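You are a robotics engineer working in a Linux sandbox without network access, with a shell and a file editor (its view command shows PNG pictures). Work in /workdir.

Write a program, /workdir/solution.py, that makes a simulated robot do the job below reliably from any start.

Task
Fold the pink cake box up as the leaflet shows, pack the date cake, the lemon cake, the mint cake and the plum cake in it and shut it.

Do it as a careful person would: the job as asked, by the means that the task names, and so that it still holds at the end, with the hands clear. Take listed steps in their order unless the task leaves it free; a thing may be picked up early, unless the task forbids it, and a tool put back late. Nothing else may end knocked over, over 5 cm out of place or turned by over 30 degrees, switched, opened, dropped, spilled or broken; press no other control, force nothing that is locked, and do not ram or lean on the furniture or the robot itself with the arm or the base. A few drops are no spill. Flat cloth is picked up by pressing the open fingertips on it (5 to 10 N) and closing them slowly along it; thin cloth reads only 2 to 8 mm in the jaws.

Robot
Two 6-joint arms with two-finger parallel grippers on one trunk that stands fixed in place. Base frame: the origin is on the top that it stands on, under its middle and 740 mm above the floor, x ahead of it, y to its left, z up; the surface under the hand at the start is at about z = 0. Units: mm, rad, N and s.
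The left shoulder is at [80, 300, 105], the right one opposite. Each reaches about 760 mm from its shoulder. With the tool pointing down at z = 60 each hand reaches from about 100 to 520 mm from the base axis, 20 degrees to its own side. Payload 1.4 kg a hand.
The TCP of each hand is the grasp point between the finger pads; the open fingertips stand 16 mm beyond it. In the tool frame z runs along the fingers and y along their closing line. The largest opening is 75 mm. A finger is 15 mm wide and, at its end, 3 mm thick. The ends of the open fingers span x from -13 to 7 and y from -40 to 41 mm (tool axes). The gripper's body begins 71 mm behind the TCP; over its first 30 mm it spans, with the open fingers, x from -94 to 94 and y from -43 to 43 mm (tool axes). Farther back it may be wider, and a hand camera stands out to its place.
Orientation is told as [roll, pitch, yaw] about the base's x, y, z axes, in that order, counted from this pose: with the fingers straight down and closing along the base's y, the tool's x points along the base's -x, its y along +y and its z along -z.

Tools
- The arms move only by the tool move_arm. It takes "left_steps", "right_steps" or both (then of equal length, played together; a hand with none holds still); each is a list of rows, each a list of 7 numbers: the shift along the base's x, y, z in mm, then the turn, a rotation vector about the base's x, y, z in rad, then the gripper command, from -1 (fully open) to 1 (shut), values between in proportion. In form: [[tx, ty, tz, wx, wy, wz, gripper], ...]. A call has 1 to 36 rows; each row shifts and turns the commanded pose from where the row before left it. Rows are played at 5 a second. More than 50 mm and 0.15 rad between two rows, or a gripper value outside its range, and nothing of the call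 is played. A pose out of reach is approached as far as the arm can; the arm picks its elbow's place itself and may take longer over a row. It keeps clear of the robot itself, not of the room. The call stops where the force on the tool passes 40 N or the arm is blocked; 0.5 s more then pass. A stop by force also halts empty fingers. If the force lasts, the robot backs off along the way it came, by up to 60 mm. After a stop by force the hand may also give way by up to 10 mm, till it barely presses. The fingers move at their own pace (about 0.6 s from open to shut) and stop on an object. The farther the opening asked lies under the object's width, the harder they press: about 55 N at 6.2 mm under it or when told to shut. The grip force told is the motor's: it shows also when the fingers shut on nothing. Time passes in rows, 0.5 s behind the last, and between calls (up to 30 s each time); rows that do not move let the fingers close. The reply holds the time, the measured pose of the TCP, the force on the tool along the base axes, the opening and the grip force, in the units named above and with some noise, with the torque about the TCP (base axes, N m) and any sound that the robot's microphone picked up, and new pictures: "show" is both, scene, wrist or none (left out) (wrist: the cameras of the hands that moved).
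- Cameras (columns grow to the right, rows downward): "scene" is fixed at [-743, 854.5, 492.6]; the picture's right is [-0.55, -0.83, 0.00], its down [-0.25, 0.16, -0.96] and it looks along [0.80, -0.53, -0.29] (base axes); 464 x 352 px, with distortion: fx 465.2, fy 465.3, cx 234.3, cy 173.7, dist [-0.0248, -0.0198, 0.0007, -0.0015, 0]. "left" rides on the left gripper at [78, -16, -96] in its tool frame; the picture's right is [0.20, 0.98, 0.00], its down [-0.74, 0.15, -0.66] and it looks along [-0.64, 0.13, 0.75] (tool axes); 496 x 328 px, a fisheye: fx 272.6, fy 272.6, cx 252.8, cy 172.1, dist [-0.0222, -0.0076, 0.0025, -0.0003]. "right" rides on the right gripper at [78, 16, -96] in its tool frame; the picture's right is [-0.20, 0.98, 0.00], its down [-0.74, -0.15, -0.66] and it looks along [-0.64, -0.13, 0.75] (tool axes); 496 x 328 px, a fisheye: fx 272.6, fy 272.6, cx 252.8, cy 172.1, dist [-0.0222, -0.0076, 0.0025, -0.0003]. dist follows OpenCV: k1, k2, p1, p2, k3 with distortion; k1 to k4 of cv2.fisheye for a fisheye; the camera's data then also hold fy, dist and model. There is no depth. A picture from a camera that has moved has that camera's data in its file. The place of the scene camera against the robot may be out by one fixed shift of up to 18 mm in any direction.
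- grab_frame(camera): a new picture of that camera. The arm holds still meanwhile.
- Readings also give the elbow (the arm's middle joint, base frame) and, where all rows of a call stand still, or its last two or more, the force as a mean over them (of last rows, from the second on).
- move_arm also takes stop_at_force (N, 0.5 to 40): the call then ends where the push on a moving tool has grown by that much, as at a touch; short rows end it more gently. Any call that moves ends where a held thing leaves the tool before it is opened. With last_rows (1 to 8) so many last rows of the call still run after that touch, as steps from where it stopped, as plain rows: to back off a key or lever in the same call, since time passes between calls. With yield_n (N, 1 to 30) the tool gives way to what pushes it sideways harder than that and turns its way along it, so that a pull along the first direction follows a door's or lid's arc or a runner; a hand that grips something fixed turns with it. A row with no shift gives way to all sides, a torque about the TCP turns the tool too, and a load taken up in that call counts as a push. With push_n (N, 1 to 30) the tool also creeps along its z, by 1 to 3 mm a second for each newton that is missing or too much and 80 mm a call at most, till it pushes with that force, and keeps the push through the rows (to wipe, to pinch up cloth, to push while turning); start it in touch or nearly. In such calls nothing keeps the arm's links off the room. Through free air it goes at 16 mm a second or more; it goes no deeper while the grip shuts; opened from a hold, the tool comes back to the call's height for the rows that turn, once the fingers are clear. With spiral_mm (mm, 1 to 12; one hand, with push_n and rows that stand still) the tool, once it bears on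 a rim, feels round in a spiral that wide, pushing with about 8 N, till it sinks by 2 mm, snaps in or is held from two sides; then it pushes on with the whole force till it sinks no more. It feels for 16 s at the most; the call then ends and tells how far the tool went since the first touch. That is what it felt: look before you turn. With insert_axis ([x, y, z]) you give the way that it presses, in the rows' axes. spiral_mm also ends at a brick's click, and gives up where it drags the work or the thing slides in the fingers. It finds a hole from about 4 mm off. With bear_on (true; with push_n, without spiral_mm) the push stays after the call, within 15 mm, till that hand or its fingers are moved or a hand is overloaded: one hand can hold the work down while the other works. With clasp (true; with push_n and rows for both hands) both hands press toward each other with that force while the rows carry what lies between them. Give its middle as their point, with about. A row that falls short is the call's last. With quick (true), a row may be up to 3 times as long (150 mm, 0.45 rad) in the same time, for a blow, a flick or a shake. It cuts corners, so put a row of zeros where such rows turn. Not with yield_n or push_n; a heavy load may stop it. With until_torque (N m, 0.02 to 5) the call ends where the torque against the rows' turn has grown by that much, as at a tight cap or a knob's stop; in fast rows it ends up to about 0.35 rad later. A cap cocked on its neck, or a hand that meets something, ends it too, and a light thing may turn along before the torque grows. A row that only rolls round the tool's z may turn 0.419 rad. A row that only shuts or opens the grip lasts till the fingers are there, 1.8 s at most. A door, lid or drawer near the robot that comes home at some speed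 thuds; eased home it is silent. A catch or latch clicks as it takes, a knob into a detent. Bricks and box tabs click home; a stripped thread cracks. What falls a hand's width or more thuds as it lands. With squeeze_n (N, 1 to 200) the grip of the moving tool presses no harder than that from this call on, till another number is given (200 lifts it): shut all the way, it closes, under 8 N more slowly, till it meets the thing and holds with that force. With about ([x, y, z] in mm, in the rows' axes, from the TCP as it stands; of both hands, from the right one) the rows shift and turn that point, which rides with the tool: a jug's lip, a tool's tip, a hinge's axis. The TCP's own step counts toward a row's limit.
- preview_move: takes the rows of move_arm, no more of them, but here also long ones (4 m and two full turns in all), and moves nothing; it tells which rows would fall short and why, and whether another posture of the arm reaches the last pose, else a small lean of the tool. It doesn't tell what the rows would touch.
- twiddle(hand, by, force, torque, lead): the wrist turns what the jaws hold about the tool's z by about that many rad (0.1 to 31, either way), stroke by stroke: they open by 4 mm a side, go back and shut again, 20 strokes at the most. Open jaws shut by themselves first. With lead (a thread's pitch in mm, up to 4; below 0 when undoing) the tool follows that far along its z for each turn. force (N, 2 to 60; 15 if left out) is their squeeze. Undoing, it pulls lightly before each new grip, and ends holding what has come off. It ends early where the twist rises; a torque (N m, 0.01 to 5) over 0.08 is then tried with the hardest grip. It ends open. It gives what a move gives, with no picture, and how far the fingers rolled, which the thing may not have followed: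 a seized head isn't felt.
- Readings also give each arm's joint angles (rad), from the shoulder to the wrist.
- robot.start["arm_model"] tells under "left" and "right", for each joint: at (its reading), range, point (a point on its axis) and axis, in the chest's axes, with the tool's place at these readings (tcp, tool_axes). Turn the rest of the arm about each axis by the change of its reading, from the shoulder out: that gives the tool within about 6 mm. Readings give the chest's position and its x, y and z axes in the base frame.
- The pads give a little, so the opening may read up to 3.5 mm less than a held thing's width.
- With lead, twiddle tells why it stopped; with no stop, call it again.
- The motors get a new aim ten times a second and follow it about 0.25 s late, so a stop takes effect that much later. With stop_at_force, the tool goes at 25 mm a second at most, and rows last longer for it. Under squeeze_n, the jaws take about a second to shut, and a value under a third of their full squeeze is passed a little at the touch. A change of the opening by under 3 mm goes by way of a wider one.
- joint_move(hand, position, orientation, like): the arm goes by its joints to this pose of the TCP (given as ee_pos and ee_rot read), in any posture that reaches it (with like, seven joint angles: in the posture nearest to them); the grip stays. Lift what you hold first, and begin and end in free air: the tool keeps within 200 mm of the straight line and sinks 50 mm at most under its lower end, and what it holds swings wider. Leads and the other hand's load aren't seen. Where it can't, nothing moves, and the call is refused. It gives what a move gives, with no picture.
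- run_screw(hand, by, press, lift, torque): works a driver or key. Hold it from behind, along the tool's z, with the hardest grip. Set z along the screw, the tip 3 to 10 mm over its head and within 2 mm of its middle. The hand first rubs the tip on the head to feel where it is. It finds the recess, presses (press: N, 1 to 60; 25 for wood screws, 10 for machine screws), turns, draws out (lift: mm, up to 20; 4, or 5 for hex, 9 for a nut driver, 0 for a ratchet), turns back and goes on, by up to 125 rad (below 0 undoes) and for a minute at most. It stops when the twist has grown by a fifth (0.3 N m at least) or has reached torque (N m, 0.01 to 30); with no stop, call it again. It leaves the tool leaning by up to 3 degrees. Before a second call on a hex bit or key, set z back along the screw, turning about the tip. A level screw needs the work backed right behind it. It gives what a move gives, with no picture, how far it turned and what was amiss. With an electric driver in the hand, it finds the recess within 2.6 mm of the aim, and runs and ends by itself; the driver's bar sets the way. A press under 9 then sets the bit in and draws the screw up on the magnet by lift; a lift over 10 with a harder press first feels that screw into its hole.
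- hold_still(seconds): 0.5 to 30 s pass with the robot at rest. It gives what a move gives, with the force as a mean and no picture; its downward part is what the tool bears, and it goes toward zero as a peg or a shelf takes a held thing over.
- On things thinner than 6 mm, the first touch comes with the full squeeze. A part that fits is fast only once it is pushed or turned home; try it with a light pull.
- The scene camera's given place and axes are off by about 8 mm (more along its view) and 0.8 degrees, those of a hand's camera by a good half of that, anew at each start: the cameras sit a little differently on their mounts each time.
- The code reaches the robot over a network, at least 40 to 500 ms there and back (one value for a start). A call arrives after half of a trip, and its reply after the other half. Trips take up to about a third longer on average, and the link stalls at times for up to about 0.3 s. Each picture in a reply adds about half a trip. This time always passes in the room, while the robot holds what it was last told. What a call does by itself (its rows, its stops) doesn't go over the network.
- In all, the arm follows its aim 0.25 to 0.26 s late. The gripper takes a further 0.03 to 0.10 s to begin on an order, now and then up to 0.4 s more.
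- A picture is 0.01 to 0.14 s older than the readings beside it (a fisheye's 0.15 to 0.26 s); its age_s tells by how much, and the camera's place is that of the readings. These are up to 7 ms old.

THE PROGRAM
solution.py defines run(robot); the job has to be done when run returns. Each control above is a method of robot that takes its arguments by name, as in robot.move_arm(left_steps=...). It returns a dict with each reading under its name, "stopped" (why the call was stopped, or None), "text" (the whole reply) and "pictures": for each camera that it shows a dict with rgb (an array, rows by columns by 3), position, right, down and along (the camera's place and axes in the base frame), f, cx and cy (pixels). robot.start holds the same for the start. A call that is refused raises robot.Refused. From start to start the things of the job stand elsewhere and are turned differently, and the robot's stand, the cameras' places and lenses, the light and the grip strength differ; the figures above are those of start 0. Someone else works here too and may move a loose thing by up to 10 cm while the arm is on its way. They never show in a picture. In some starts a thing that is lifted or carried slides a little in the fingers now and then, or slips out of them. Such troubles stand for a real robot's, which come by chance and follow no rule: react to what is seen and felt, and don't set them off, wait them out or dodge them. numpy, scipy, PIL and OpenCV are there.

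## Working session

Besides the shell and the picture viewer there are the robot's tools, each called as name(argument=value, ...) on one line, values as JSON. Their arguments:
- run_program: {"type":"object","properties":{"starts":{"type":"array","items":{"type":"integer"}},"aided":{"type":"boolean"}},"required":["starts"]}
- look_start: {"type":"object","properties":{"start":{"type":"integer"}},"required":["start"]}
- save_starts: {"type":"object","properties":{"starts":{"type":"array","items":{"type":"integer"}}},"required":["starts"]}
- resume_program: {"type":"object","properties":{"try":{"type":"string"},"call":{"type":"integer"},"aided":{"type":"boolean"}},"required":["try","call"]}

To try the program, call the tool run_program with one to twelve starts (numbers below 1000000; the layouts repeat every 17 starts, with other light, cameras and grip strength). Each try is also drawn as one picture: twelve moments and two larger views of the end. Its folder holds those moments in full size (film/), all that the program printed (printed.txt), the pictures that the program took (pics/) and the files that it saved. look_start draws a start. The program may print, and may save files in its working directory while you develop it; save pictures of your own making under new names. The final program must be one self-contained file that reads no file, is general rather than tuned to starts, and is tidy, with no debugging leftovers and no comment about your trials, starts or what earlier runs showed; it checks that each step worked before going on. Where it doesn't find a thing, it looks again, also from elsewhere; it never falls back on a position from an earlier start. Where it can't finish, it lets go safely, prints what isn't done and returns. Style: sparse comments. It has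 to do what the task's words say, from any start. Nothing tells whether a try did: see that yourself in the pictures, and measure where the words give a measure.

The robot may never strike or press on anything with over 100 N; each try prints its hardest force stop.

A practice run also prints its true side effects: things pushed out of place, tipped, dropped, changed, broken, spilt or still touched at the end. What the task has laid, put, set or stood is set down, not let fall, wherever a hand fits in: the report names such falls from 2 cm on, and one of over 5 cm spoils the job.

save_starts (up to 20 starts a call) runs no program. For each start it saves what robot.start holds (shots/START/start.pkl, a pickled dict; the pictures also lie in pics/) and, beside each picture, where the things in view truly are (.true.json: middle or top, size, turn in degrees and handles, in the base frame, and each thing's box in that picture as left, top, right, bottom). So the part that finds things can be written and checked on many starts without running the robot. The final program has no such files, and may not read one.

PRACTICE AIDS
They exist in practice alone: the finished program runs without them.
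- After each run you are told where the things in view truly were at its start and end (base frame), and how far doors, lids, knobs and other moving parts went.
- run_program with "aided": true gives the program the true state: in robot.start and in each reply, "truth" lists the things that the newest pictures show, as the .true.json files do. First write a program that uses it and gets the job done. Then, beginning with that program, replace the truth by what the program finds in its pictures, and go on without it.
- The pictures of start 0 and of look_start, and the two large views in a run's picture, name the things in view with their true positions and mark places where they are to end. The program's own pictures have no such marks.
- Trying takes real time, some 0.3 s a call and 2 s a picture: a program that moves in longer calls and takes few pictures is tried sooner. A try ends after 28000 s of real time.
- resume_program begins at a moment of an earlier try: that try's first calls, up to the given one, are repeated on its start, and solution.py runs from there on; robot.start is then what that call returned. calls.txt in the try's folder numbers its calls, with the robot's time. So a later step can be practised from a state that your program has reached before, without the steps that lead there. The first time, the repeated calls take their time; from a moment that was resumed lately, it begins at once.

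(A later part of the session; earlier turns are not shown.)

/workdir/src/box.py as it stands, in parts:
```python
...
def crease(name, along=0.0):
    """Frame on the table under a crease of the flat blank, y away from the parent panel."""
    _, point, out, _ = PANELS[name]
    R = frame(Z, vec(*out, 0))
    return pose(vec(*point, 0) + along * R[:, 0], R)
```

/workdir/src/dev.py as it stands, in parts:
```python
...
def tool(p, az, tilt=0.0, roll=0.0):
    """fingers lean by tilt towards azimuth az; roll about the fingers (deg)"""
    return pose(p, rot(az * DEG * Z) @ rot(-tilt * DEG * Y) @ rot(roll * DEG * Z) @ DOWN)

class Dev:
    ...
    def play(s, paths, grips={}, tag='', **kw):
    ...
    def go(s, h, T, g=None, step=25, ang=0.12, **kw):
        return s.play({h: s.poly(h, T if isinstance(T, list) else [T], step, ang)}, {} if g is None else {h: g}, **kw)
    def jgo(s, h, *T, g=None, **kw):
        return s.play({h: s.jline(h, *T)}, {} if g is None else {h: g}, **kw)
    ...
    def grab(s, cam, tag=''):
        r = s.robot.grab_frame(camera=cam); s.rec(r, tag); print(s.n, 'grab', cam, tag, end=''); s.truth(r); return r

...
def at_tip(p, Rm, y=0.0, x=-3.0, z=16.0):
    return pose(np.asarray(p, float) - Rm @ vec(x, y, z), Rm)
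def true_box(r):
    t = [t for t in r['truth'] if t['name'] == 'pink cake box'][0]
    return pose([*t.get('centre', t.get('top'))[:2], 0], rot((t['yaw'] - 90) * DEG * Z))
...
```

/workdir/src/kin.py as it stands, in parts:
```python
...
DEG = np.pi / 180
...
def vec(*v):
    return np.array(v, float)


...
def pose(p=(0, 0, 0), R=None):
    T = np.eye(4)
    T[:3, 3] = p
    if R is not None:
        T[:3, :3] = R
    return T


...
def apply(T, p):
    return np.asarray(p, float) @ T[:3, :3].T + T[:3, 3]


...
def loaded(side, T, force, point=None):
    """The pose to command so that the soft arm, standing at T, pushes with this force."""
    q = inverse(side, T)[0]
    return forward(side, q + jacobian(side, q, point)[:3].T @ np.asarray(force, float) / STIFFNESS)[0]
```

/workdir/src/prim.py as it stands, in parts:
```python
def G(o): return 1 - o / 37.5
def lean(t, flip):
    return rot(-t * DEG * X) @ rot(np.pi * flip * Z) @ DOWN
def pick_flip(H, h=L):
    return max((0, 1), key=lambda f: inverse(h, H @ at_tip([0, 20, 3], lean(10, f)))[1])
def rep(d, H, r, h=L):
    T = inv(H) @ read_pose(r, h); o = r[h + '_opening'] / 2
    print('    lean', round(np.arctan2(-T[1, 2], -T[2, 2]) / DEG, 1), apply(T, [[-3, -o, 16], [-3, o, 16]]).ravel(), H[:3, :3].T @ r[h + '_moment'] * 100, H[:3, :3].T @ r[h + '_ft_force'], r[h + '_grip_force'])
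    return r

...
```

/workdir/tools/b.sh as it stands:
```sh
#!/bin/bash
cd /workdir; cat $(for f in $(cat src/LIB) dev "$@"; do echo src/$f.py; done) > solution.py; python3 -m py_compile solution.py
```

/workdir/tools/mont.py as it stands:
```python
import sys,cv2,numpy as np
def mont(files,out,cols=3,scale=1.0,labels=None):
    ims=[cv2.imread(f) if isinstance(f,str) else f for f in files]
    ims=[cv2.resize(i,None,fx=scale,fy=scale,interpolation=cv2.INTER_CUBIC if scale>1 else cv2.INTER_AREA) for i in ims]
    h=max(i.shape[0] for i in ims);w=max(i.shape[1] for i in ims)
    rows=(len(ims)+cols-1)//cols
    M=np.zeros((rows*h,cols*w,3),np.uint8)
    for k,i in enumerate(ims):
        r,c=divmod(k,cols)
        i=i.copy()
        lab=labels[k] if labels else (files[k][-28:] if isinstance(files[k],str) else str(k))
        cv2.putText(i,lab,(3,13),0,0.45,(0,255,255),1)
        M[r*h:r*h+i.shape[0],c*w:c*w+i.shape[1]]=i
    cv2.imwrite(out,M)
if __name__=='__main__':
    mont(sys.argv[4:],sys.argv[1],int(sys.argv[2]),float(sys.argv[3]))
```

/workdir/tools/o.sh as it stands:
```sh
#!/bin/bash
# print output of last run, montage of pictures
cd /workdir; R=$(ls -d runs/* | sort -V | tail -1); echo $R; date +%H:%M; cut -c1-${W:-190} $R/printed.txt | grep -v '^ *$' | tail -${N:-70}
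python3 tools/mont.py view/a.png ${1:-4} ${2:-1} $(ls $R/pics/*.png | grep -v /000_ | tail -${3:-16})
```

```bash
cd /workdir && N=100 W=150 tools/o.sh 5 0.75 | grep -v ' dq '
```

```text
runs/015_start1
21:55
    lean 2.5 [ 0.8 -6.   1.7  1.  58.7 -1.1] [-20.8  12.   -8. ] [ 0.3 -0.4 20.3] 0.1
    lean 2.9 [ 0.4 -4.4  1.6  0.5 49.9 -1.2] [-46.6   2.6   2. ] [-0.1  0.9 18.9] 15.8
    lean -27.1 [ -0.6 -10.2   5.5  -0.2  47.8  35.2] [ 1.  -4.3 -2. ] [-1.   1.6 -1. ] 0.1
    box [316.0, 194.0, 2.0] 103.0 tilt 0, right side:7
=== stroke 7.0 60 -21.357784721216547
    lean 1.4 [  0.3 -17.4   1.9   0.5  57.6   0.1] [-51.    5.6   1. ] [ 0.4 -0.4 13.5] 0.0
    lean 1.6 [  0.2 -15.    2.1   0.2  48.7   0.3] [-42.3   7.7   2. ] [-0.1  1.  12.7] 9.6
    box [316.0, 194.0, 2.0] 103.0 tilt 0, right side:8
    lean -34.8 [ -0.7 -15.1   2.   -0.4  29.6  33.1] [-19.9   2.6  -4. ] [-0.7  2.9 12.3] 0.1
    box [316.0, 193.0, 2.0] 103.0 tilt 0, right side:8
=== stroke 7.8 90 -21.444103657370704
    lean 1.0 [  1.3 -17.    2.    1.4  58.    0.6] [-54.4   4.4   4. ] [-0.   0.4 14.5] 0.0
    lean 1.9 [  0.7 -16.1   2.    0.7  48.1  -0.1] [-47.    9.8   1. ] [ 1.5  0.9 15.2] 7.2
    box [317.0, 195.0, 2.0] 103.0 tilt 0, right side:9
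    lean -35.6 [ -0.5 -15.9   1.8  -0.3  23.1  29.7] [-13.3  -4.1   1. ] [-0.2  2.5 14.4] 0.0
    box [316.0, 194.0, 2.0] 103.0 tilt 0, right side:9
=== stroke 8.9 90 -21.577926443069323
    lean 1.2 [  0.5 -17.8   2.2   0.6  57.2   0.6] [-58.4   9.4   1. ] [ 0.7 -0.4 13.6] 0.1
    lean 2.0 [  0.6 -16.4   2.1   0.7  48.4  -0.2] [-40.4   7.3  -1. ] [-0.7 -0.7 13.7] 9.5
    box [317.0, 193.0, 2.0] 103.0 tilt 0, right side:9
    lean -35.5 [ -0.5 -15.2   1.8  -0.5  21.   27.7] [-8.6  7.1  1. ] [-0.2  3.5 12.3] 0.0
    box [317.0, 192.0, 2.0] 103.0 tilt 0, right side:9
=== stroke 9.1 120 -21.604137275956255
    lean 1.0 [  0.5 -16.8   2.2   0.6  58.2   0.9] [-48.3   4.    3. ] [ 0.1  0.5 14.3] 0.1
    lean 1.8 [  0.2 -16.1   1.9   0.3  48.8  -0.2] [-42.9   9.9   6. ] [ 0.7  1.1 13.9] 9.1
    box [317.0, 192.0, 2.0] 103.0 tilt 0, right side:10
    lean -36.0 [ -0.5 -13.    1.6  -0.3   5.   14.6] [0.2 1.  0. ] [ 0.7  2.4 11.8] 0.1
    box [317.0, 191.0, 2.0] 103.0 tilt 0, right side:10
=== stroke 10.0 150 -21.729227855414017
    lean 1.0 [  2.  -17.    2.    2.   57.5   0.6] [-47.6   2.8   2. ] [ 1.3 -0.  14.2] 0.1
    lean 2.0 [  1.7 -16.1   1.9   1.8  48.   -0.3] [-45.5   7.4   2. ] [ 0.9  0.7 15.1] 9.0
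    box [318.0, 190.0, 2.0] 102.0 tilt 0, right side:12
    lean -35.9 [  0.9 -14.2   1.4   1.   -4.3   8.6] [11.8  2.4 -1. ] [ 0.5  3.4 11.7] 0.1
    box [318.0, 188.0, 2.0] 102.0 tilt 0, right side:12
=== stroke 11.6 165 -21.980388019231484
    lean 1.1 [  1.  -17.2   2.    1.1  57.3   0.6] [-52.9   6.1   1. ] [ 1.  -0.8 15.3] 0.1
    lean 1.9 [  0.7 -16.4   1.8   0.8  48.3  -0.3] [-49.    5.3   1. ] [ 1.1  0.8 15.7] 11.6
    box [318.0, 186.0, 2.0] 102.0 tilt 0, right side:12
    lean -36.5 [  0.3 -12.8   1.6   0.4  -6.    6.7] [ 8.  -0.7  1. ] [-0.1  3.1 12.6] 0.1
    box [318.0, 184.0, 2.0] 102.0 tilt 0, right side:12
42 grab left     box [318.0, 184.0, 2.0] 102.0 tilt 0, right side:12
```

```bash
cd /workdir && cat > src/t6.py <<'EOF'

def angle(r, name):
    return [t['now'] for t in r['truth'] if t['name'] == 'pink cake box ' + name][0]

def stroke(d, H, w, a0, a1, yp, F, sq, tmax=40, h=L, test=False):
    f = pick_flip(H); sg = 1 - 2 * f
    def P(t, o, F=0, z=3.0):
        p = vec(0, yp, z)
        return loaded(h, H @ at_tip(p, lean(-t, f), -sg * o / 2), -F * Z, apply(H, p))
    E = lambda a, r=w: vec(-yp + r * np.cos(a * DEG) + 1.5 * np.sin(a * DEG), r * np.sin(a * DEG) - 1.5 - 1.5 * np.cos(a * DEG))
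    t0 = -3 if a0 < 20 else 0
    h0 = E(a0) @ vec(-np.sin(t0 * DEG), np.cos(t0 * DEG))
    def TO(a):
        e = E(a); t = min(tmax, (np.arctan2(e[1], e[0]) - np.arcsin(min(1, h0 / np.linalg.norm(e)))) / DEG)
        if a < 90 + t: return t, e @ vec(np.cos(t * DEG), np.sin(t * DEG))
        return t, -yp * np.sin(a * DEG) / np.sin((a - t) * DEG) + 1.5
    o = min(75, TO(a0)[1] + 7)
    d.jgo(h, P(t0, o, 0, 60), g=G(o), squeeze_n=200)
    rep(d, H, d.go(h, [P(t0, o, 0, 10), P(t0, o, 8, 4), P(t0, o, F)], step=12))
    if test:
        for s in test: rep(d, H, d.play({h: [P(*TO(a0), F)] * 4}, {h: 1}, squeeze_n=s))
        return d.go(h, P(5, 75, 0, 70), g=-1, show='wrist')
    rep(d, H, d.play({h: [P(*TO(a0), F)] * 4}, {h: 1}, squeeze_n=sq))
    for a in np.linspace(a0, a1, int((a1 - a0) / 10) + 2)[1:]:
        print(' a', round(a), 'o', round(TO(a)[1], 1))
        r = rep(d, H, d.go(h, P(*TO(a), F)))
        if r[h + '_opening'] < TO(a)[1] - 15: break
    d.grab(h)
    d.go(h, P(TO(a)[0], 75, 0, 10), g=-1, squeeze_n=200)
    return d.go(h, P(5, 75, 0, 70), show='wrist')

def main(d):
    r = d.r; n = 'side+'
    r = stroke(d, true_box(r) @ crease(n), 48, 0, 50, -20, 15, 0, test=[10, 14, 18, 22, 27, 33])
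    for n, nn, F, sq in [('side+', 'right side', 28, 22), ('side-', 'left side', 30, 30), ('side+', 'right side', 28, 22)]:
        a0 = angle(r, nn)
        print('===', n, a0)
        r = stroke(d, true_box(r) @ crease(n), 48, a0, 70, -14, F, sq, tmax=50)
EOF
tools/b.sh prim t6
```

```text
(no output)
```

run_program(starts=[1], aided=true)

```text
start 1: the program ran to its end; ended at 66 s after 41 calls; force stops 0; side effects: none; picture: runs/016_start1/film.png
truly, at the start (base frame, mm): pink cake box middle [316.0, 192.0, 2.0], turned 103.0 degrees; date cake middle [674.0, 112.0, 20.0], turned 104.0 degrees; pink cake box inside top [314.0, 192.0, 3.0], turned 103.0 degrees; lemon cake middle [659.0, 201.0, 20.0], turned 100.0 degrees; mint cake middle [570.0, 185.0, 20.0], turned 104.0 degrees; plum cake middle [585.0, 97.0, 20.0], turned 92.0 degrees; pink cake box right front ear middle [402.0, 320.0, 2.0], turned to -0.0 degrees (shut 90.0, open 0.0); pink cake box front wall middle [424.0, 217.0, 2.0], turned to -0.0 degrees (shut 90.0, open 0.0); pink cake box wall top middle [451.0, 223.0, 2.0], turned to -0.0 degrees (shut 90.0, open 0.0); pink cake box inner wall middle [477.0, 230.0, 2.0], turned to 0.0 degrees (shut 90.0, open 0.0); pink cake box right side middle [292.0, 295.0, 2.0], turned to 0.0 degrees (shut 90.0, open 0.0); pink cake box left front ear middle [449.0, 115.0, 2.0], turned to -0.0 degrees (shut 90.0, open 0.0); pink cake box right back ear middle [185.0, 270.0, 2.0], turned to 0.0 degrees (shut 90.0, open 0.0); pink cake box left side middle [340.0, 89.0, 2.0], turned to 0.0 degrees (shut 90.0, open 0.0); cake box leaflet middle [601.0, -169.0, 133.0], turned 166.0 degrees; pink cake box back wall middle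 [208.0, 167.0, 2.0], turned to -0.0 degrees (shut 90.0, open 0.0)
truly, at the end (base frame, mm): pink cake box middle [316.0, 180.0, 2.0], turned 103.0 degrees; date cake middle [674.0, 112.0, 20.0], turned 104.0 degrees; pink cake box inside top [314.0, 179.0, 3.0], turned 103.0 degrees; lemon cake middle [659.0, 201.0, 20.0], turned 100.0 degrees; mint cake middle [570.0, 185.0, 20.0], turned 104.0 degrees; plum cake middle [585.0, 97.0, 20.0], turned 92.0 degrees; pink cake box right side middle [293.0, 279.0, 14.0], turned to 30.6 degrees (shut 90.0, open 0.0); pink cake box right back ear middle [186.0, 255.0, 14.0], turned to 0.3 degrees (shut 90.0, open 0.0); pink cake box right front ear middle [403.0, 304.0, 14.0], turned to 0.4 degrees (shut 90.0, open 0.0); pink cake box back wall middle [208.0, 155.0, 2.0], turned to -0.0 degrees (shut 90.0, open 0.0); pink cake box front wall middle [424.0, 204.0, 2.0], turned to 0.5 degrees (shut 90.0, open 0.0); pink cake box wall top middle [451.0, 210.0, 2.0], turned to -0.0 degrees (shut 90.0, open 0.0); pink cake box inner wall middle [477.0, 216.0, 2.0], turned to -0.1 degrees (shut 90.0, open 0.0); pink cake box left side middle [339.0, 77.0, 2.0], turned to 0.1 degrees (shut 90.0, open 0.0); pink cake box right lid wing middle [81.0, 224.0, 2.0], turned to 0.1 degrees (shut 90.0, open 0.0); cake box leaflet middle [601.0, -169.0, 133.0], turned 166.0 degrees
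truly, parts that move: pink cake box right front ear turns from 90 (shut) to 0 (open) degrees: -0 at the start, -0 to 0.6 on the way, 0.4 at the end; pink cake box front wall turns from 90 (shut) to 0 (open) degrees: -0 at the start, -0 to 0.8 on the way, 0.5 at the end; pink cake box wall top turns from 90 (shut) to 0 (open) degrees: -0 at the start, -0.1 to -0 on the way, -0 at the end; pink cake box inner wall turns from 90 (shut) to 0 (open) degrees: 0 at the start, -0.1 to 0 on the way, -0.1 at the end; pink cake box right side turns from 90 (shut) to 0 (open) degrees: 0 at the start, 0 to 62.8 on the way, 30.6 at the end; pink cake box left front ear turns from 90 (shut) to 0 (open) degrees: -0 at the start, -0 to 0.5 on the way, 0.5 at the end; pink cake box right back ear turns from 90 (shut) to 0 (open) degrees: 0 at the start, 0 to 0.3 on the way, 0.3 at the end; pink cake box left side turns from 90 (shut) to 0 (open) degrees: 0 at the start, 0 to 8 on the way, 0.1 at the end
```

```bash
cd /workdir && N=200 W=150 tools/o.sh 4 0.75 | grep -v ' dq '
```

```text
runs/016_start1
21:58
    lean 1.5 [  0.3 -15.7   2.    0.7  59.3   0. ] [-49.1   5.2  -4. ] [-0.9 -0.2 14.9] 0.1
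    lean 2.3 [ -0.3 -14.7   2.1   0.   48.9  -0.5] [-36.5   6.4  -3. ] [ 0.2  0.8 12.2] 9.6
    lean 2.2 [ -0.3 -14.6   2.    0.   48.9  -0.4] [-46.4   3.5   3. ] [ 0.2  0.1 13.3] 8.9
    lean 2.2 [ -0.2 -14.1   1.9   0.   48.8  -0.5] [-56.4   4.8   0. ] [-0.4  1.7 14.6] 14.2
    lean 1.7 [-0.1 -9.6  2.1  0.2 48.6  0.3] [-45.8  -2.8   3. ] [ 0.   1.9 15.1] 12.6
    lean 0.2 [ 2.1 23.   2.1  2.1 23.   2.1] [-1.1  8.5 -5. ] [ 1.1 -0.2 16.7] 46.1
    lean 0.2 [ 2.  23.1  2.1  2.  23.1  2.1] [-4.  5. -4.] [ 1.7 -0.1 15.8] 45.9
    box [316.0, 185.0, 2.0] 103.0 tilt 0
=== side+ 0.0
    lean 1.4 [ 0.3 -8.9  0.6  0.5 59.9 -1.2] [-93.    6.1   3. ] [-0.4 -0.4 26.3] 0.8
    lean 2.4 [-0.3 -8.8 -0.1 -0.2 48.9 -2.5] [-86.4   3.5  -1. ] [-0.2 -0.1 25.1] 17.8
 a 9 o 61.8
    lean -3.8 [-0.1 -9.8  1.  -0.  47.5  4.8] [-85.8  10.6  -8. ] [ 0.7 -0.3 26. ] 17.9
 a 18 o 61.3
    lean -10.2 [ -0.2 -10.1   1.3  -0.1  45.9  11.4] [-91.6   7.8   4. ] [ 1.6  1.1 26.2] 17.8
 a 26 o 60.6
    lean -17.5 [-0.6 -7.   1.3 -0.5 43.  17.1] [-71.   -5.2   2. ] [ 0.2  1.6 25.3] 10.1
 a 35 o 59.6
    lean -24.8 [-0.9 -0.7  1.1 -0.8 40.3 20. ] [-54.7  -5.8   9. ] [-1.3  3.2 24. ] 8.9
 a 44 o 58.4
    lean -32.1 [-1.4 -1.1  0.9 -1.2 36.6 24.5] [-47.5  -1.3  13. ] [-1.1  4.5 24.3] 17.9
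 a 52 o 57.0
    lean -39.1 [-1.4 -1.8  0.5 -1.4 32.7 28.4] [-35.4  -2.1   4. ] [-1.3  4.8 23. ] 17.9
 a 61 o 55.4
    lean -46.3 [-2.  -1.9  0.1 -2.  28.7 32.1] [-23.4  -7.9  10. ] [-0.9  5.5 24.6] 17.5
 a 70 o 53.5
    lean -50.7 [-2.2 -2.   0.4 -2.3 25.6 34.2] [-9.8 -7.   3. ] [-1.1  6.3 23.5] 17.9
21 grab left     box [316.0, 186.0, 2.0] 103.0 tilt 0, right side:54
    box [319.0, 178.0, 2.0] 102.0 tilt 0, right side:25
=== side- 0.0
    lean 1.6 [ -3.5  56.7  -1.5  -3.4 -11.4   0.4] [ 2.9 -5.7  4. ] [-0.1 -4.4 27.4] 0.0
    lean 0.6 [-3.7 48.2 -1.1 -3.6  3.5 -0.7] [-75.3 -12.6   3. ] [-1.1 -0.9 27.8] 28.9
 a 9 o 61.8
    lean -4.4 [-4.6 45.9  2.7 -4.4  1.4 -0.7] [-86.2 -11.3   1. ] [-0.2  2.1 28.2] 28.4
28 grab left     box [319.0, 178.0, 2.0] 103.0 tilt 0, left side:8, right side:25
    box [316.0, 181.0, 2.0] 103.0 tilt 0, right side:25
=== side+ 25.1
    lean -1.4 [ 0.4 -9.5  0.6  0.2 55.2  2.2] [-85.7   6.5  -7. ] [-0.7 -0.8 26.1] 0.3
    lean -0.4 [-0.5 -9.3  0.6 -0.6 44.6  1. ] [-76.3   7.4   6. ] [ 1.3  0.2 26.9] 17.3
 a 34 o 57.1
    lean -8.1 [ 0.5 -1.   1.4  0.2 42.7  7.7] [-57.7 -14.4  25. ] [-0.1  0.7 24.6] 10.3
 a 43 o 55.8
    lean -14.8 [-0.1 -0.4  1.4 -0.4 40.1 12.1] [-52.1  -3.4   6. ] [-0.3  1.6 24.2] 17.9
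 a 52 o 54.3
    lean -21.2 [-0.5 -1.4  1.3 -0.8 37.3 16.3] [-45.9   5.5  10. ] [ 0.   1.8 22.9] 17.4
 a 61 o 52.6
    lean -28.2 [-0.9 -2.   1.1 -1.2 34.2 20.5] [-43.5 -23.8   8. ] [ 0.   2.4 23.2] 18.2
 a 70 o 50.6
    lean -35.4 [-1.1 -2.7  0.8 -1.6 30.4 24.3] [-34.8  -8.4  13. ] [-1.2  2.9 23.9] 17.8
39 grab left     box [316.0, 182.0, 2.0] 103.0 tilt 0, right side:63
    box [316.0, 180.0, 2.0] 103.0 tilt 0, right side:31
```

```bash
cd /workdir && sed -n '1,/^def main/p' src/t6.py | sed '$d' > src/prim2.py && cat > src/t7.py <<'EOF'

def main(d):
    r = d.r; n = 'side+'
    r = stroke(d, true_box(r) @ crease(n), 48, 0, 45, -14, 28, 22, tmax=50)
    B = true_box(r); H = B @ crease(n)
    p = apply(B, [-20, -60, 3]); az = np.arctan2(p[1] + 300, p[0] - 60) / DEG
    T = at_tip(p, tool(p, az, 42)[:3, :3])
    d.jgo(R, tool([230, -300, 130], 0), tool([60 + 170 * np.cos(az * DEG), -300 + 170 * np.sin(az * DEG), 130], az), pose([0, 0, 60]) @ T, g=G(50))
    d.go(R, [pose([0, 0, 8]) @ T, loaded(R, T, -15 * Z, p)], step=12, show='both')
    f = pick_flip(H); sg = 1 - 2 * f
    def S(a, r, o=60):
        t = np.interp(a, [30, 90], [45, 0])
        return H @ at_tip([0, r * np.cos(a * DEG) + 1.5 * np.sin(a * DEG), 1.5 + r * np.sin(a * DEG) - 1.5 * np.cos(a * DEG)], lean(t, f), sg * o / 2)
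    for a1, hold in [(90, 0), (90, 25), (120, 0), (150, 0), (175, 0), (190, 0)]:
        a0 = angle(r, 'right side')
        print('===', a0, a1)
        d.go(L, [pose([0, 0, 50]) @ S(a0 - 15, 60), S(a0 - 15, 60)], g=G(60), squeeze_n=200)
        rep(d, H, d.go(L, [S(a0 - 15, 33)] + [S(a, 33) for a in np.linspace(a0, a1, 12)], step=12, show='wrist'))
        if hold: d.robot.hold_still(seconds=hold)
        r = d.go(L, [S(a, 33) for a in np.linspace(a1, a1 / 2 - 15, 6)] + [S(a1 / 2 - 15, 60)], show='wrist')
    d.robot.hold_still(seconds=30)
    d.grab('left')
    d.robot.hold_still(seconds=30)
    d.grab('left')
EOF
tools/b.sh prim prim2 t7
```

```text
(no output)
```

run_program(starts=[1], aided=true)

```text
start 1: the program ran to its end; ended at 168 s after 36 calls; force stops 1, the hardest at 40 N; side effects: cake box is still touched; picture: runs/017_start1/film.png
truly, at the start (base frame, mm): pink cake box middle [316.0, 192.0, 2.0], turned 103.0 degrees; date cake middle [674.0, 112.0, 20.0], turned 104.0 degrees; pink cake box inside top [314.0, 192.0, 3.0], turned 103.0 degrees; lemon cake middle [659.0, 201.0, 20.0], turned 100.0 degrees; mint cake middle [570.0, 185.0, 20.0], turned 104.0 degrees; plum cake middle [585.0, 97.0, 20.0], turned 92.0 degrees; pink cake box right front ear middle [402.0, 320.0, 2.0], turned to -0.0 degrees (shut 90.0, open 0.0); pink cake box front wall middle [424.0, 217.0, 2.0], turned to -0.0 degrees (shut 90.0, open 0.0); pink cake box wall top middle [451.0, 223.0, 2.0], turned to -0.0 degrees (shut 90.0, open 0.0); pink cake box inner wall middle [477.0, 230.0, 2.0], turned to 0.0 degrees (shut 90.0, open 0.0); pink cake box right side middle [292.0, 295.0, 2.0], turned to 0.0 degrees (shut 90.0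, open 0.0); pink cake box left front ear middle [449.0, 115.0, 2.0], turned to -0.0 degrees (shut 90.0, open 0.0); pink cake box right back ear middle [185.0, 270.0, 2.0], turned to 0.0 degrees (shut 90.0, open 0.0); pink cake box left side middle [340.0, 89.0, 2.0], turned to 0.0 degrees (shut 90.0, open 0.0); cake box leaflet middle [601.0, -169.0, 133.0], turned 166.0 degrees; pink cake box back wall middle [208.0, 167.0, 2.0], turned to -0.0 degrees (shut 90.0, open 0.0)
truly, at the end (base frame, mm): pink cake box middle [319.0, 172.0, 2.0], turned 102.0 degrees; date cake middle [674.0, 112.0, 20.0], turned 104.0 degrees; pink cake box inside top [317.0, 172.0, 3.0], turned 102.0 degrees; lemon cake middle [659.0, 201.0, 20.0], turned 100.0 degrees; mint cake middle [570.0, 185.0, 20.0], turned 104.0 degrees; plum cake middle [585.0, 97.0, 20.0], turned 92.0 degrees; pink cake box left side middle [340.0, 69.0, 2.0], turned to 1.2 degrees (shut 90.0, open 0.0); pink cake box right side middle [297.0, 275.0, 7.0], turned to 11.9 degrees (shut 90.0, open 0.0); pink cake box left back ear middle [233.0, 46.0, 2.0], turned to 0.1 degrees (shut 90.0, open 0.0); pink cake box back wall middle [210.0, 149.0, 2.0], turned to 0.0 degrees (shut 90.0, open 0.0); pink cake box right back ear middle [189.0, 252.0, 6.0], turned to 0.1 degrees (shut 90.0, open 0.0); pink cake box right front ear middle [407.0, 298.0, 6.0], turned to -0.0 degrees (shut 90.0, open 0.0); pink cake box left front ear middle [450.0, 92.0, 2.0], turned to 0.2 degrees (shut 90.0, open 0.0); pink cake box front wall middle [427.0, 195.0, 2.0], turned to 0.1 degrees (shut 90.0, open 0.0); pink cake box wall top middle [454.0, 201.0, 2.0], turned to -0.0 degrees (shut 90.0, open 0.0); pink cake box left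 lid wing middle [124.0, 34.0, 2.0], turned to 0.4 degrees (shut 90.0, open 0.0)
truly, parts that move: pink cake box right front ear turns from 90 (shut) to 0 (open) degrees: -0 at the start, -0 to -0 on the way, -0 at the end; pink cake box front wall turns from 90 (shut) to 0 (open) degrees: -0 at the start, -0 to 0.2 on the way, 0.1 at the end; pink cake box wall top turns from 90 (shut) to 0 (open) degrees: -0 at the start, -0 to -0 on the way, -0 at the end; pink cake box inner wall turns from 90 (shut) to 0 (open) degrees: 0 at the start, 0 to 0 on the way, -0 at the end; pink cake box right side turns from 90 (shut) to 0 (open) degrees: 0 at the start, 0 to 31.4 on the way, 11.9 at the end; pink cake box left front ear turns from 90 (shut) to 0 (open) degrees: -0 at the start, -0 to 0.2 on the way, 0.2 at the end; pink cake box right back ear turns from 90 (shut) to 0 (open) degrees: 0 at the start, 0 to 0.1 on the way, 0.1 at the end; pink cake box left side turns from 90 (shut) to 0 (open) degrees: 0 at the start, 0 to 1.4 on the way, 1.2 at the end
```

```bash
cd /workdir && N=200 W=150 tools/o.sh 4 0.75 | grep -v ' dq '
```

```text
runs/017_start1
22:04
    lean 1.4 [-0.2 -9.1  0.8  0.2 60.  -0.8] [-92.    5.9  -6. ] [-0.3 -1.  27.3] 0.7
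    lean 2.5 [-0.8 -9.9  0.9 -0.6 48.5 -1.7] [-69.2   2.6  -3. ] [ 0.4  0.3 25.4] 17.9
 a 9 o 61.8
    lean -3.5 [ -0.6 -10.7   0.9  -0.4  47.4   4.4] [-95.1   1.4   2. ] [-0.3  1.5 25.6] 17.5
 a 18 o 61.3
    lean -10.3 [ -0.8 -11.3   1.2  -0.5  45.6  11.5] [-100.7    3.8    1. ] [-0.3  1.9 26.4] 17.4
 a 27 o 60.5
    lean -17.4 [ -0.9 -10.2   1.6  -0.7  42.   18. ] [-76.5 -11.1   5. ] [-0.2  2.1 24.2] 8.9
 a 36 o 59.5
    lean -25.1 [-1.3 -5.4  1.2 -1.2 38.9 22. ] [-65.   -1.4  -4. ] [-0.8  2.6 25.1] 8.9
 a 45 o 58.2
    lean -31.7 [-1.3 -1.2  0.8 -1.4 24.4 16.6] [-3.6 24.4 -6. ] [-0.9 -1.  16.7] 0.0
9 grab left     box [317.0, 192.0, 2.0] 103.0 tilt 0, right side:7
    box [317.0, 189.0, 2.0] 103.0 tilt 0, right side:8
    box [317.0, 189.0, 2.0] 103.0 tilt 0, right side:8
=== 7.6 90
    box [317.0, 189.0, 2.0] 103.0 tilt 0, right side:8
    lean 43.1 [ 5.1  7.1 44.4  4.3 50.6  3.7] [ 0.7 -1.2 -2. ] [-0.1 -0.3  0.7] 0.0
    box [319.0, 172.0, 2.0] 102.0 tilt 0, left side:1, right side:12
=== 11.8 90
    box [319.0, 172.0, 2.0] 102.0 tilt 0, left side:1, right side:12
    lean 0.6 [ -1.7 -58.4  33.4  -1.1   1.3  32.8] [-5. -4. -2.] [-1.3  1.4 -0.3] 0.0
    box [319.0, 172.0, 2.0] 102.0 tilt 0, left side:1, right side:12
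=== 11.8 120
    box [319.0, 172.0, 2.0] 102.0 tilt 0, left side:1, right side:12
    lean 0.5 [ -3.  -74.7  30.2  -2.5 -15.   29.7] [-3.   4.8 -1. ] [-1.3  0.6 -0.2] 0.1
    box [319.0, 172.0, 2.0] 102.0 tilt 0, left side:1, right side:12
=== 11.8 150
    box [319.0, 172.0, 2.0] 102.0 tilt 0, left side:1, right side:12
    lean 0.5 [ -1.9 -87.   20.5  -1.4 -27.3  19.9] [-1.7  1.4  0. ] [0.4 0.6 0.6] 0.2
    box [319.0, 172.0, 2.0] 102.0 tilt 0, left side:1, right side:12
=== 11.8 175
    box [319.0, 172.0, 2.0] 102.0 tilt 0, left side:1, right side:12
    lean 0.9 [  1.7 -93.9   9.1   2.1 -34.2   8.2] [ 0.4  6.1 -2. ] [ 0.4 -0.1  1. ] 0.0
    box [319.0, 172.0, 2.0] 102.0 tilt 0, left side:1, right side:12
=== 11.7 190
    box [319.0, 172.0, 2.0] 102.0 tilt 0, left side:1, right side:12
    lean 0.7 [  1.8 -94.2   3.1   2.3 -34.6   2.4] [7.9 3.3 0. ] [ 0.9 -0.2  5.3] 0.1
    box [319.0, 172.0, 2.0] 102.0 tilt 0, left side:1, right side:12
32 grab left     box [319.0, 172.0, 2.0] 102.0 tilt 0, left side:1, right side:12
33 grab left     box [319.0, 172.0, 2.0] 102.0 tilt 0, left side:1, right side:12
```

```bash
cd /workdir && grep ' dq ' runs/017_start1/printed.txt | sed -n 10,20p | cut -c1-260; ls runs/017_start1/pics | head -40; python3 tools/mont.py view/a.png 4 1 $(ls runs/017_start1/pics/*.png | grep -v 000_ | sed -n 3,10p)
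```

```text
11  l p [290.5 291.5  86.3] dp [ 0.7 -0.6 -2.9] dq [ 0.4  0.6  0.1 -0.3  0.5  0.4] F [1.8, -0.3, -0.1] o 74.7 
12  r p [304.1 109.7  73.4] dp [-0.3 -5.2  0.5] dq [-0.2 -0.6  0.4  0.9  0.2  0.2] F [-0.3, 0.3, 0.8] o 50.0 
13  r p [302.1 111.2  22. ] dp [40.6 69.2 85.2] dq [-0.1 -6.6 -4.4 -9.6 -0.2  0.3] F [-2.2, -3.5, 19.9] o 49.9 
14  l p [286.  316.8  35. ] dp [ 1.4  0.9 10.2] dq [-0.1 -1.3 -1.2  2.1 -0.   0.3] F [0.4, 2.0, 7.9] o 59.4 
15  l p [291.1 307.4  35.7] dp [0. 0. 0.] dq [-0.   0.   0.1  0.   0.  -0.1] F [0.0, -0.3, 0.7] o 59.6 stopped in row 5 (left hand): the force on the tool passed its limit at 40 N (the readings are from after the stop); the commanded pose is now the measured o
16  l p [284.9 308.2  60.5] dp [-1.2 -1.3 -2.2] dq [ 0.3 -0.4  0.8 -0.8  0.3  0.2] F [-1.0, -1.2, -1.1] o 59.7 
17  l p [286.  317.1  35.6] dp [1.5 0.7 6.4] dq [-0.1 -0.9 -0.7  1.1 -0.2  0. ] F [0.2, 2.3, 6.1] o 59.4 
18  l p [300.7 239.8  49.1] dp [-1.5 -0.2 -1.4] dq [-0.2 -0.5  0.9 -0.8 -0.5 -0.7] F [-1.6, 1.1, -0.3] o 59.7 
19  l p [285.  307.   61.4] dp [-1.1 -2.5 -1.3] dq [ 0.3 -0.6  1.  -0.9 -0.2  0.2] F [-1.4, -1.8, 1.0] o 59.7 
20  l p [286.7 315.8  35.7] dp [ 2.2 -0.6  6.5] dq [ 0.1 -0.9 -0.6  0.9 -0.6  0. ] F [0.1, 1.2, 4.8] o 59.4 
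21  l p [303.3 223.6  46. ] dp [-2.6 -0.1 -0.8] dq [-0.2 -0.1  0.4  0.  -0.7 -0.6] F [-1.4, 0.3, -0.2] o 59.7 
000_left.json
000_left.png
000_right.json
000_right.png
000_scene.json
000_scene.png
010_left.json
010_left.png
013_left.json
013_left.png
016_right.json
016_right.png
016_scene.json
016_scene.png
018_left.json
018_left.png
019_left.json
019_left.png
022_left.json
022_left.png
026_left.json
026_left.png
029_left.json
029_left.png
030_left.json
030_left.png
033_left.json
033_left.png
035_left.json
035_left.png
038_left.json
038_left.png
039_left.json
039_left.png
042_left.json
042_left.png
044_left.json
044_left.png
047_left.json
047_left.png
```

View /workdir/view/a.png

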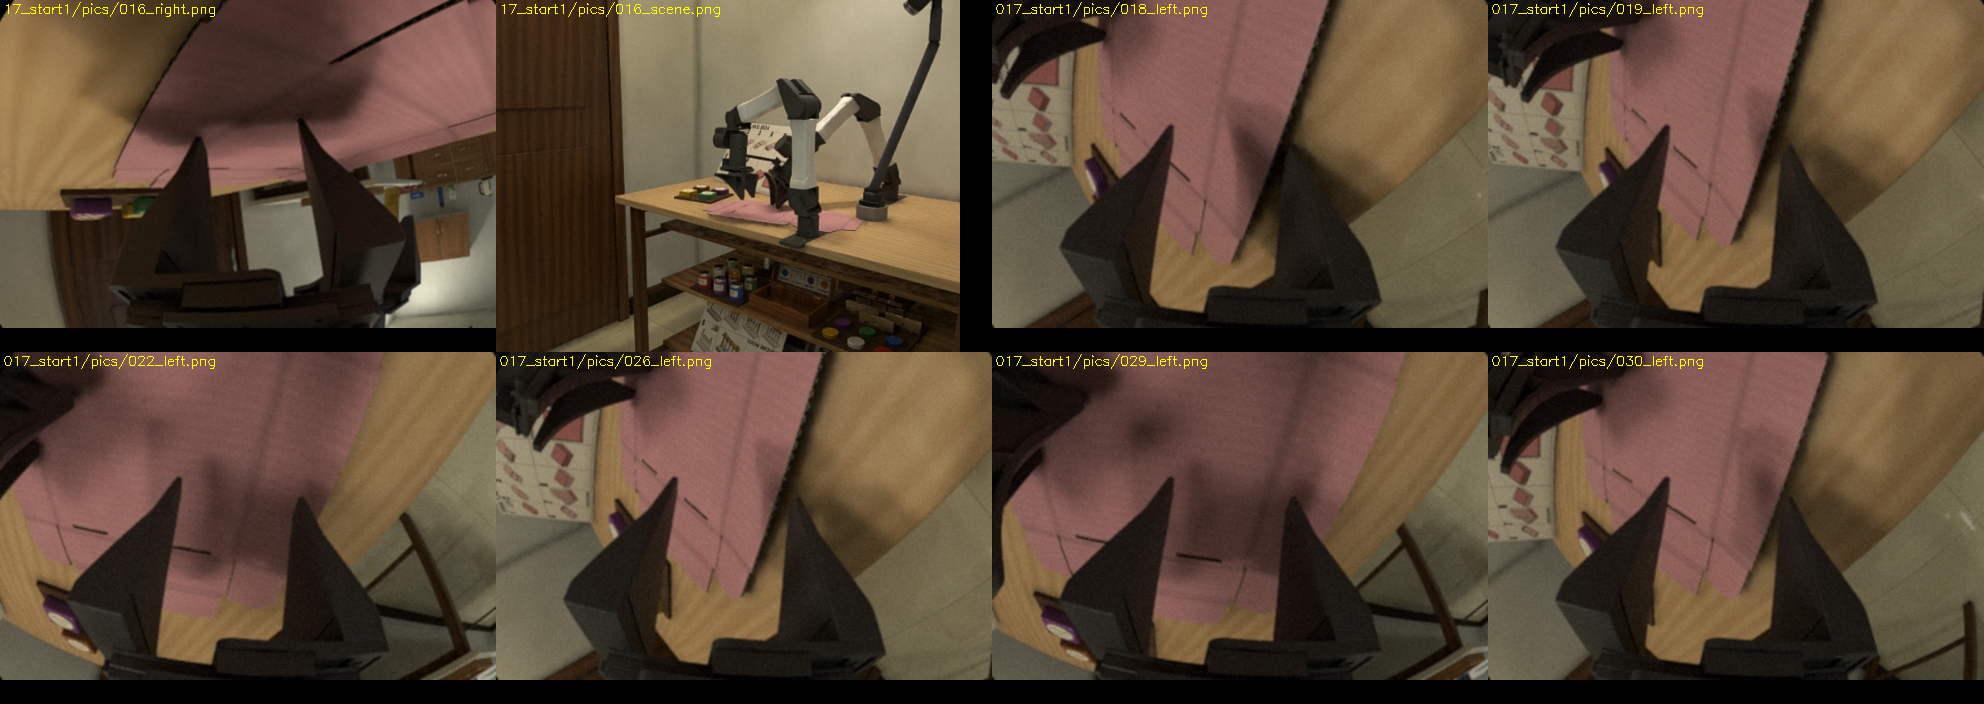

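```bash
cd /workdir && cat > src/t7.py <<'EOF'

def main(d):
    r = d.r; n = 'side+'
    r = stroke(d, true_box(r) @ crease(n), 48, 0, 19, -10, 28, 22, tmax=50)
    r = stroke(d, true_box(r) @ crease(n), 48, 8, 45, -8, 28, 22, tmax=50)
    B = true_box(r); H = B @ crease(n)
    p = apply(B, [-20, -60, 3]); az = np.arctan2(p[1] + 300, p[0] - 60) / DEG
    T = at_tip(p, tool(p, az, 30)[:3, :3])
    d.jgo(R, tool([230, -300, 130], 0), tool([60 + 170 * np.cos(az * DEG), -300 + 170 * np.sin(az * DEG), 130], az), pose([0, 0, 60]) @ T, g=G(50))
    r = d.go(R, [pose([0, 0, 8]) @ T, T, loaded(R, T, -10 * Z, p)], step=12, show='both')
    f = pick_flip(H); sg = 1 - 2 * f
    def S(a, r):
        t = np.interp(a, [30, 90], [45, 0]); o = 60
        return H @ at_tip([0, r * np.cos(a * DEG) + 1.5 * np.sin(a * DEG), max(3, 1.5 + r * np.sin(a * DEG) - 1.5 * np.cos(a * DEG))], lean(t, f), sg * o / 2)
    for a1, hold in [(90, 0), (90, 25), (120, 0), (150, 0), (175, 0), (190, 0)]:
        a0 = angle(r, 'right side'); H = true_box(r) @ crease(n, 20)
        print('===', a0, a1)
        d.go(L, [pose([0, 0, 50]) @ S(a0 - 15, 60), S(a0 - 15, 60)], g=G(60), squeeze_n=200)
        rep(d, H, d.go(L, [S(a0 - 15, 38)] + [S(a, 33) for a in np.linspace(a0, a1, 12)], step=12, show='wrist'))
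        if hold: d.robot.hold_still(seconds=hold)
        r = d.go(L, [S(a, 33) for a in np.linspace(a1, a1 / 2 - 15, 6)] + [S(a1 / 2 - 15, 60)], show='wrist')
    d.robot.hold_still(seconds=30)
    d.grab('left')
    d.robot.hold_still(seconds=30)
    d.grab('left')
EOF
tools/b.sh prim prim2 t7
```

```text
(no output)
```

run_program(starts=[1], aided=true)

```text
start 1: the program ran to its end; ended at 177 s after 43 calls; force stops 0; side effects: cake box is still touched; cake box left side is still touched; picture: runs/018_start1/film.png
truly, at the start (base frame, mm): pink cake box middle [316.0, 192.0, 2.0], turned 103.0 degrees; date cake middle [674.0, 112.0, 20.0], turned 104.0 degrees; pink cake box inside top [314.0, 192.0, 3.0], turned 103.0 degrees; lemon cake middle [659.0, 201.0, 20.0], turned 100.0 degrees; mint cake middle [570.0, 185.0, 20.0], turned 104.0 degrees; plum cake middle [585.0, 97.0, 20.0], turned 92.0 degrees; pink cake box right front ear middle [402.0, 320.0, 2.0], turned to -0.0 degrees (shut 90.0, open 0.0); pink cake box front wall middle [424.0, 217.0, 2.0], turned to -0.0 degrees (shut 90.0, open 0.0); pink cake box wall top middle [451.0, 223.0, 2.0], turned to -0.0 degrees (shut 90.0, open 0.0); pink cake box inner wall middle [477.0, 230.0, 2.0], turned to 0.0 degrees (shut 90.0, open 0.0); pink cake box right side middle [292.0, 295.0, 2.0], turned to 0.0 degrees (shut 90.0, open 0.0); pink cake box left front ear middle [449.0, 115.0, 2.0], turned to -0.0 degrees (shut 90.0, open 0.0); pink cake box right back ear middle [185.0, 270.0, 2.0], turned to 0.0 degrees (shut 90.0, open 0.0); pink cake box left side middle [340.0, 89.0, 2.0], turned to 0.0 degrees (shut 90.0, open 0.0); cake box leaflet middle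 [601.0, -169.0, 133.0], turned 166.0 degrees; pink cake box back wall middle [208.0, 167.0, 2.0], turned to -0.0 degrees (shut 90.0, open 0.0)
truly, at the end (base frame, mm): pink cake box middle [319.0, 189.0, 2.0], turned 102.0 degrees; date cake middle [674.0, 112.0, 20.0], turned 104.0 degrees; pink cake box inside top [317.0, 189.0, 3.0], turned 102.0 degrees; lemon cake middle [659.0, 201.0, 20.0], turned 100.0 degrees; mint cake middle [570.0, 185.0, 20.0], turned 104.0 degrees; plum cake middle [585.0, 97.0, 20.0], turned 92.0 degrees; pink cake box left side middle [340.0, 86.0, 2.0], turned to 0.1 degrees (shut 90.0, open 0.0); pink cake box right side middle [299.0, 283.0, 21.0], turned to 55.0 degrees (shut 90.0, open 0.0); pink cake box left back ear middle [232.0, 64.0, 2.0], turned to 0.1 degrees (shut 90.0, open 0.0); pink cake box right front ear middle [410.0, 305.0, 21.0], turned to -0.0 degrees (shut 90.0, open 0.0); pink cake box back wall middle [210.0, 167.0, 2.0], turned to 0.1 degrees (shut 90.0, open 0.0); pink cake box front wall middle [427.0, 211.0, 2.0], turned to 0.1 degrees (shut 90.0, open 0.0); pink cake box right back ear middle [192.0, 260.0, 21.0], turned to 0.1 degrees (shut 90.0, open 0.0); pink cake box left front ear middle [450.0, 108.0, 2.0], turned to 0.0 degrees (shut 90.0, open 0.0); pink cake box wall top middle [454.0, 217.0, 2.0], turned to -0.0 degrees (shut 90.0, open 0.0); pink cake box inner wall middle [480.0, 222.0, 2.0], turned to -0.0 degrees (shut 90.0, open 0.0)
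truly, parts that move: pink cake box right front ear turns from 90 (shut) to 0 (open) degrees: -0 at the start, -0 to -0 on the way, -0 at the end; pink cake box front wall turns from 90 (shut) to 0 (open) degrees: -0 at the start, -0 to 0.1 on the way, 0.1 at the end; pink cake box wall top turns from 90 (shut) to 0 (open) degrees: -0 at the start, -0 to -0 on the way, -0 at the end; pink cake box inner wall turns from 90 (shut) to 0 (open) degrees: 0 at the start, 0 to 0 on the way, -0 at the end; pink cake box right side turns from 90 (shut) to 0 (open) degrees: 0 at the start, 0 to 97.2 on the way, 55 at the end; pink cake box left front ear turns from 90 (shut) to 0 (open) degrees: -0 at the start, -0 to -0 on the way, 0 at the end; pink cake box right back ear turns from 90 (shut) to 0 (open) degrees: 0 at the start, 0 to 0.1 on the way, 0.1 at the end; pink cake box left side turns from 90 (shut) to 0 (open) degrees: 0 at the start, 0 to 1.7 on the way, 0.1 at the end
```

```bash
cd /workdir && N=200 W=150 tools/o.sh 4 0.75 | grep -v ' dq '
```

```text
runs/018_start1
22:10
    lean 1.4 [ 0.2 -6.   0.8  0.7 59.1 -0.8] [-92.9  11.2  -6. ] [ 0.3 -0.3 27.2] 0.7
    lean 2.5 [ 0.  -6.1  0.8  0.2 48.9 -1.6] [-60.8   7.9  -4. ] [ 0.4 -0.9 25.8] 18.0
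 a 10 o 57.8
    lean -4.6 [-0.  -7.3  1.1  0.2 47.1  5.4] [-90.7  11.7   1. ] [ 0.2  1.3 26.5] 17.7
 a 19 o 57.3
    lean -12.3 [-0.1 -7.9  1.2  0.1 44.8 12.7] [-79.6   2.    4. ] [ 0.2  1.6 25.8] 17.4
6 grab left     box [316.0, 193.0, 2.0] 103.0 tilt 0, right side:18
    box [316.0, 193.0, 2.0] 103.0 tilt 0, right side:2
    lean 1.5 [-0.3 -4.   0.5 -0.1 58.6 -1.1] [-84.1   9.2  -1. ] [-0.9 -0.9 25.6] 0.7
    lean 2.6 [-0.1 -4.7  0.7  0.1 47.9 -1.7] [-74.6   5.9   0. ] [ 1.   0.9 25.6] 17.6
 a 17 o 55.1
    lean -4.5 [ 0.3 -5.2  0.9  0.4 46.9  5. ] [-81.8   1.4   4. ] [ 0.6  1.3 25.9] 17.1
 a 26 o 54.5
    lean -12.1 [ 0.  -6.   1.1  0.1 44.6 12. ] [-86.   -3.7   0. ] [-0.8  2.1 26.3] 17.5
 a 36 o 53.7
    lean -20.0 [-0.3 -5.4  1.2 -0.4 40.8 18.1] [-66.    2.9   2. ] [-0.1  1.9 23.8] 8.7
 a 45 o 52.8
    lean -28.9 [-0.5 -2.   1.3 -0.6 36.7 22.7] [-57.4   9.1  13. ] [-0.3  3.3 25.2] 18.0
16 grab left     box [316.0, 192.0, 2.0] 103.0 tilt 0, right side:35
    box [316.0, 191.0, 2.0] 103.0 tilt 0, right side:11
    box [316.0, 191.0, 2.0] 103.0 tilt 0, right side:11
=== 10.6 90
    box [318.0, 190.0, 3.0] 102.0 tilt 1, right side:58, left side:2
    lean -3.7 [  3.1 -38.9  30.4   3.9  21.3  34.4] [ 0.7  2.9 -6. ] [ 0.7  4.9 -0.7] 2.0
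    box [318.0, 190.0, 2.0] 102.0 tilt 0, right side:28
=== 28.1 90
    box [318.0, 190.0, 2.0] 102.0 tilt 1, right side:66
    lean -2.7 [ -1.  -42.   29.5  -0.6  18.2  32.3] [-8.4  3.8  1. ] [-0.6  4.3 -1.8] 2.3
    box [318.0, 189.0, 2.0] 102.0 tilt 0, right side:38
=== 38.0 120
    box [318.0, 189.0, 2.0] 102.0 tilt 0, right side:86
    lean -3.1 [  0.3 -57.7  31.1   0.6   2.5  34.4] [ 3.5 -2.8 -2. ] [0.7 4.3 2.4] 2.0
    box [318.0, 189.0, 2.0] 102.0 tilt 0, right side:44
=== 43.9 150
    box [318.0, 189.0, 2.0] 102.0 tilt 0, right side:96
    lean -4.5 [ -3.6 -64.9  22.3  -3.3  -4.7  27. ] [10.8  2.8  0. ] [-0.2  4.4  3.2] 1.8
    box [318.0, 189.0, 2.0] 102.0 tilt 0, right side:50
=== 49.8 175
    box [318.0, 189.0, 2.0] 102.0 tilt 0, right side:97
    lean -5.9 [ -6.2 -64.8  12.5  -5.6  -4.7  18.6] [13.   3.4  5. ] [-0.4  4.9  4.2] 2.6
    box [319.0, 189.0, 2.0] 102.0 tilt 0, right side:53
=== 53.4 190
    box [319.0, 189.0, 2.0] 102.0 tilt 0, right side:97
    lean -6.0 [ -6.1 -64.4   8.2  -5.5  -4.2  14.5] [12.2 -0.5  5. ] [0.2 5.8 4.3] 2.7
    box [319.0, 189.0, 2.0] 102.0 tilt 0, right side:55
39 grab left     box [319.0, 189.0, 2.0] 102.0 tilt 0, right side:55
40 grab left     box [319.0, 189.0, 2.0] 102.0 tilt 0, right side:55
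```

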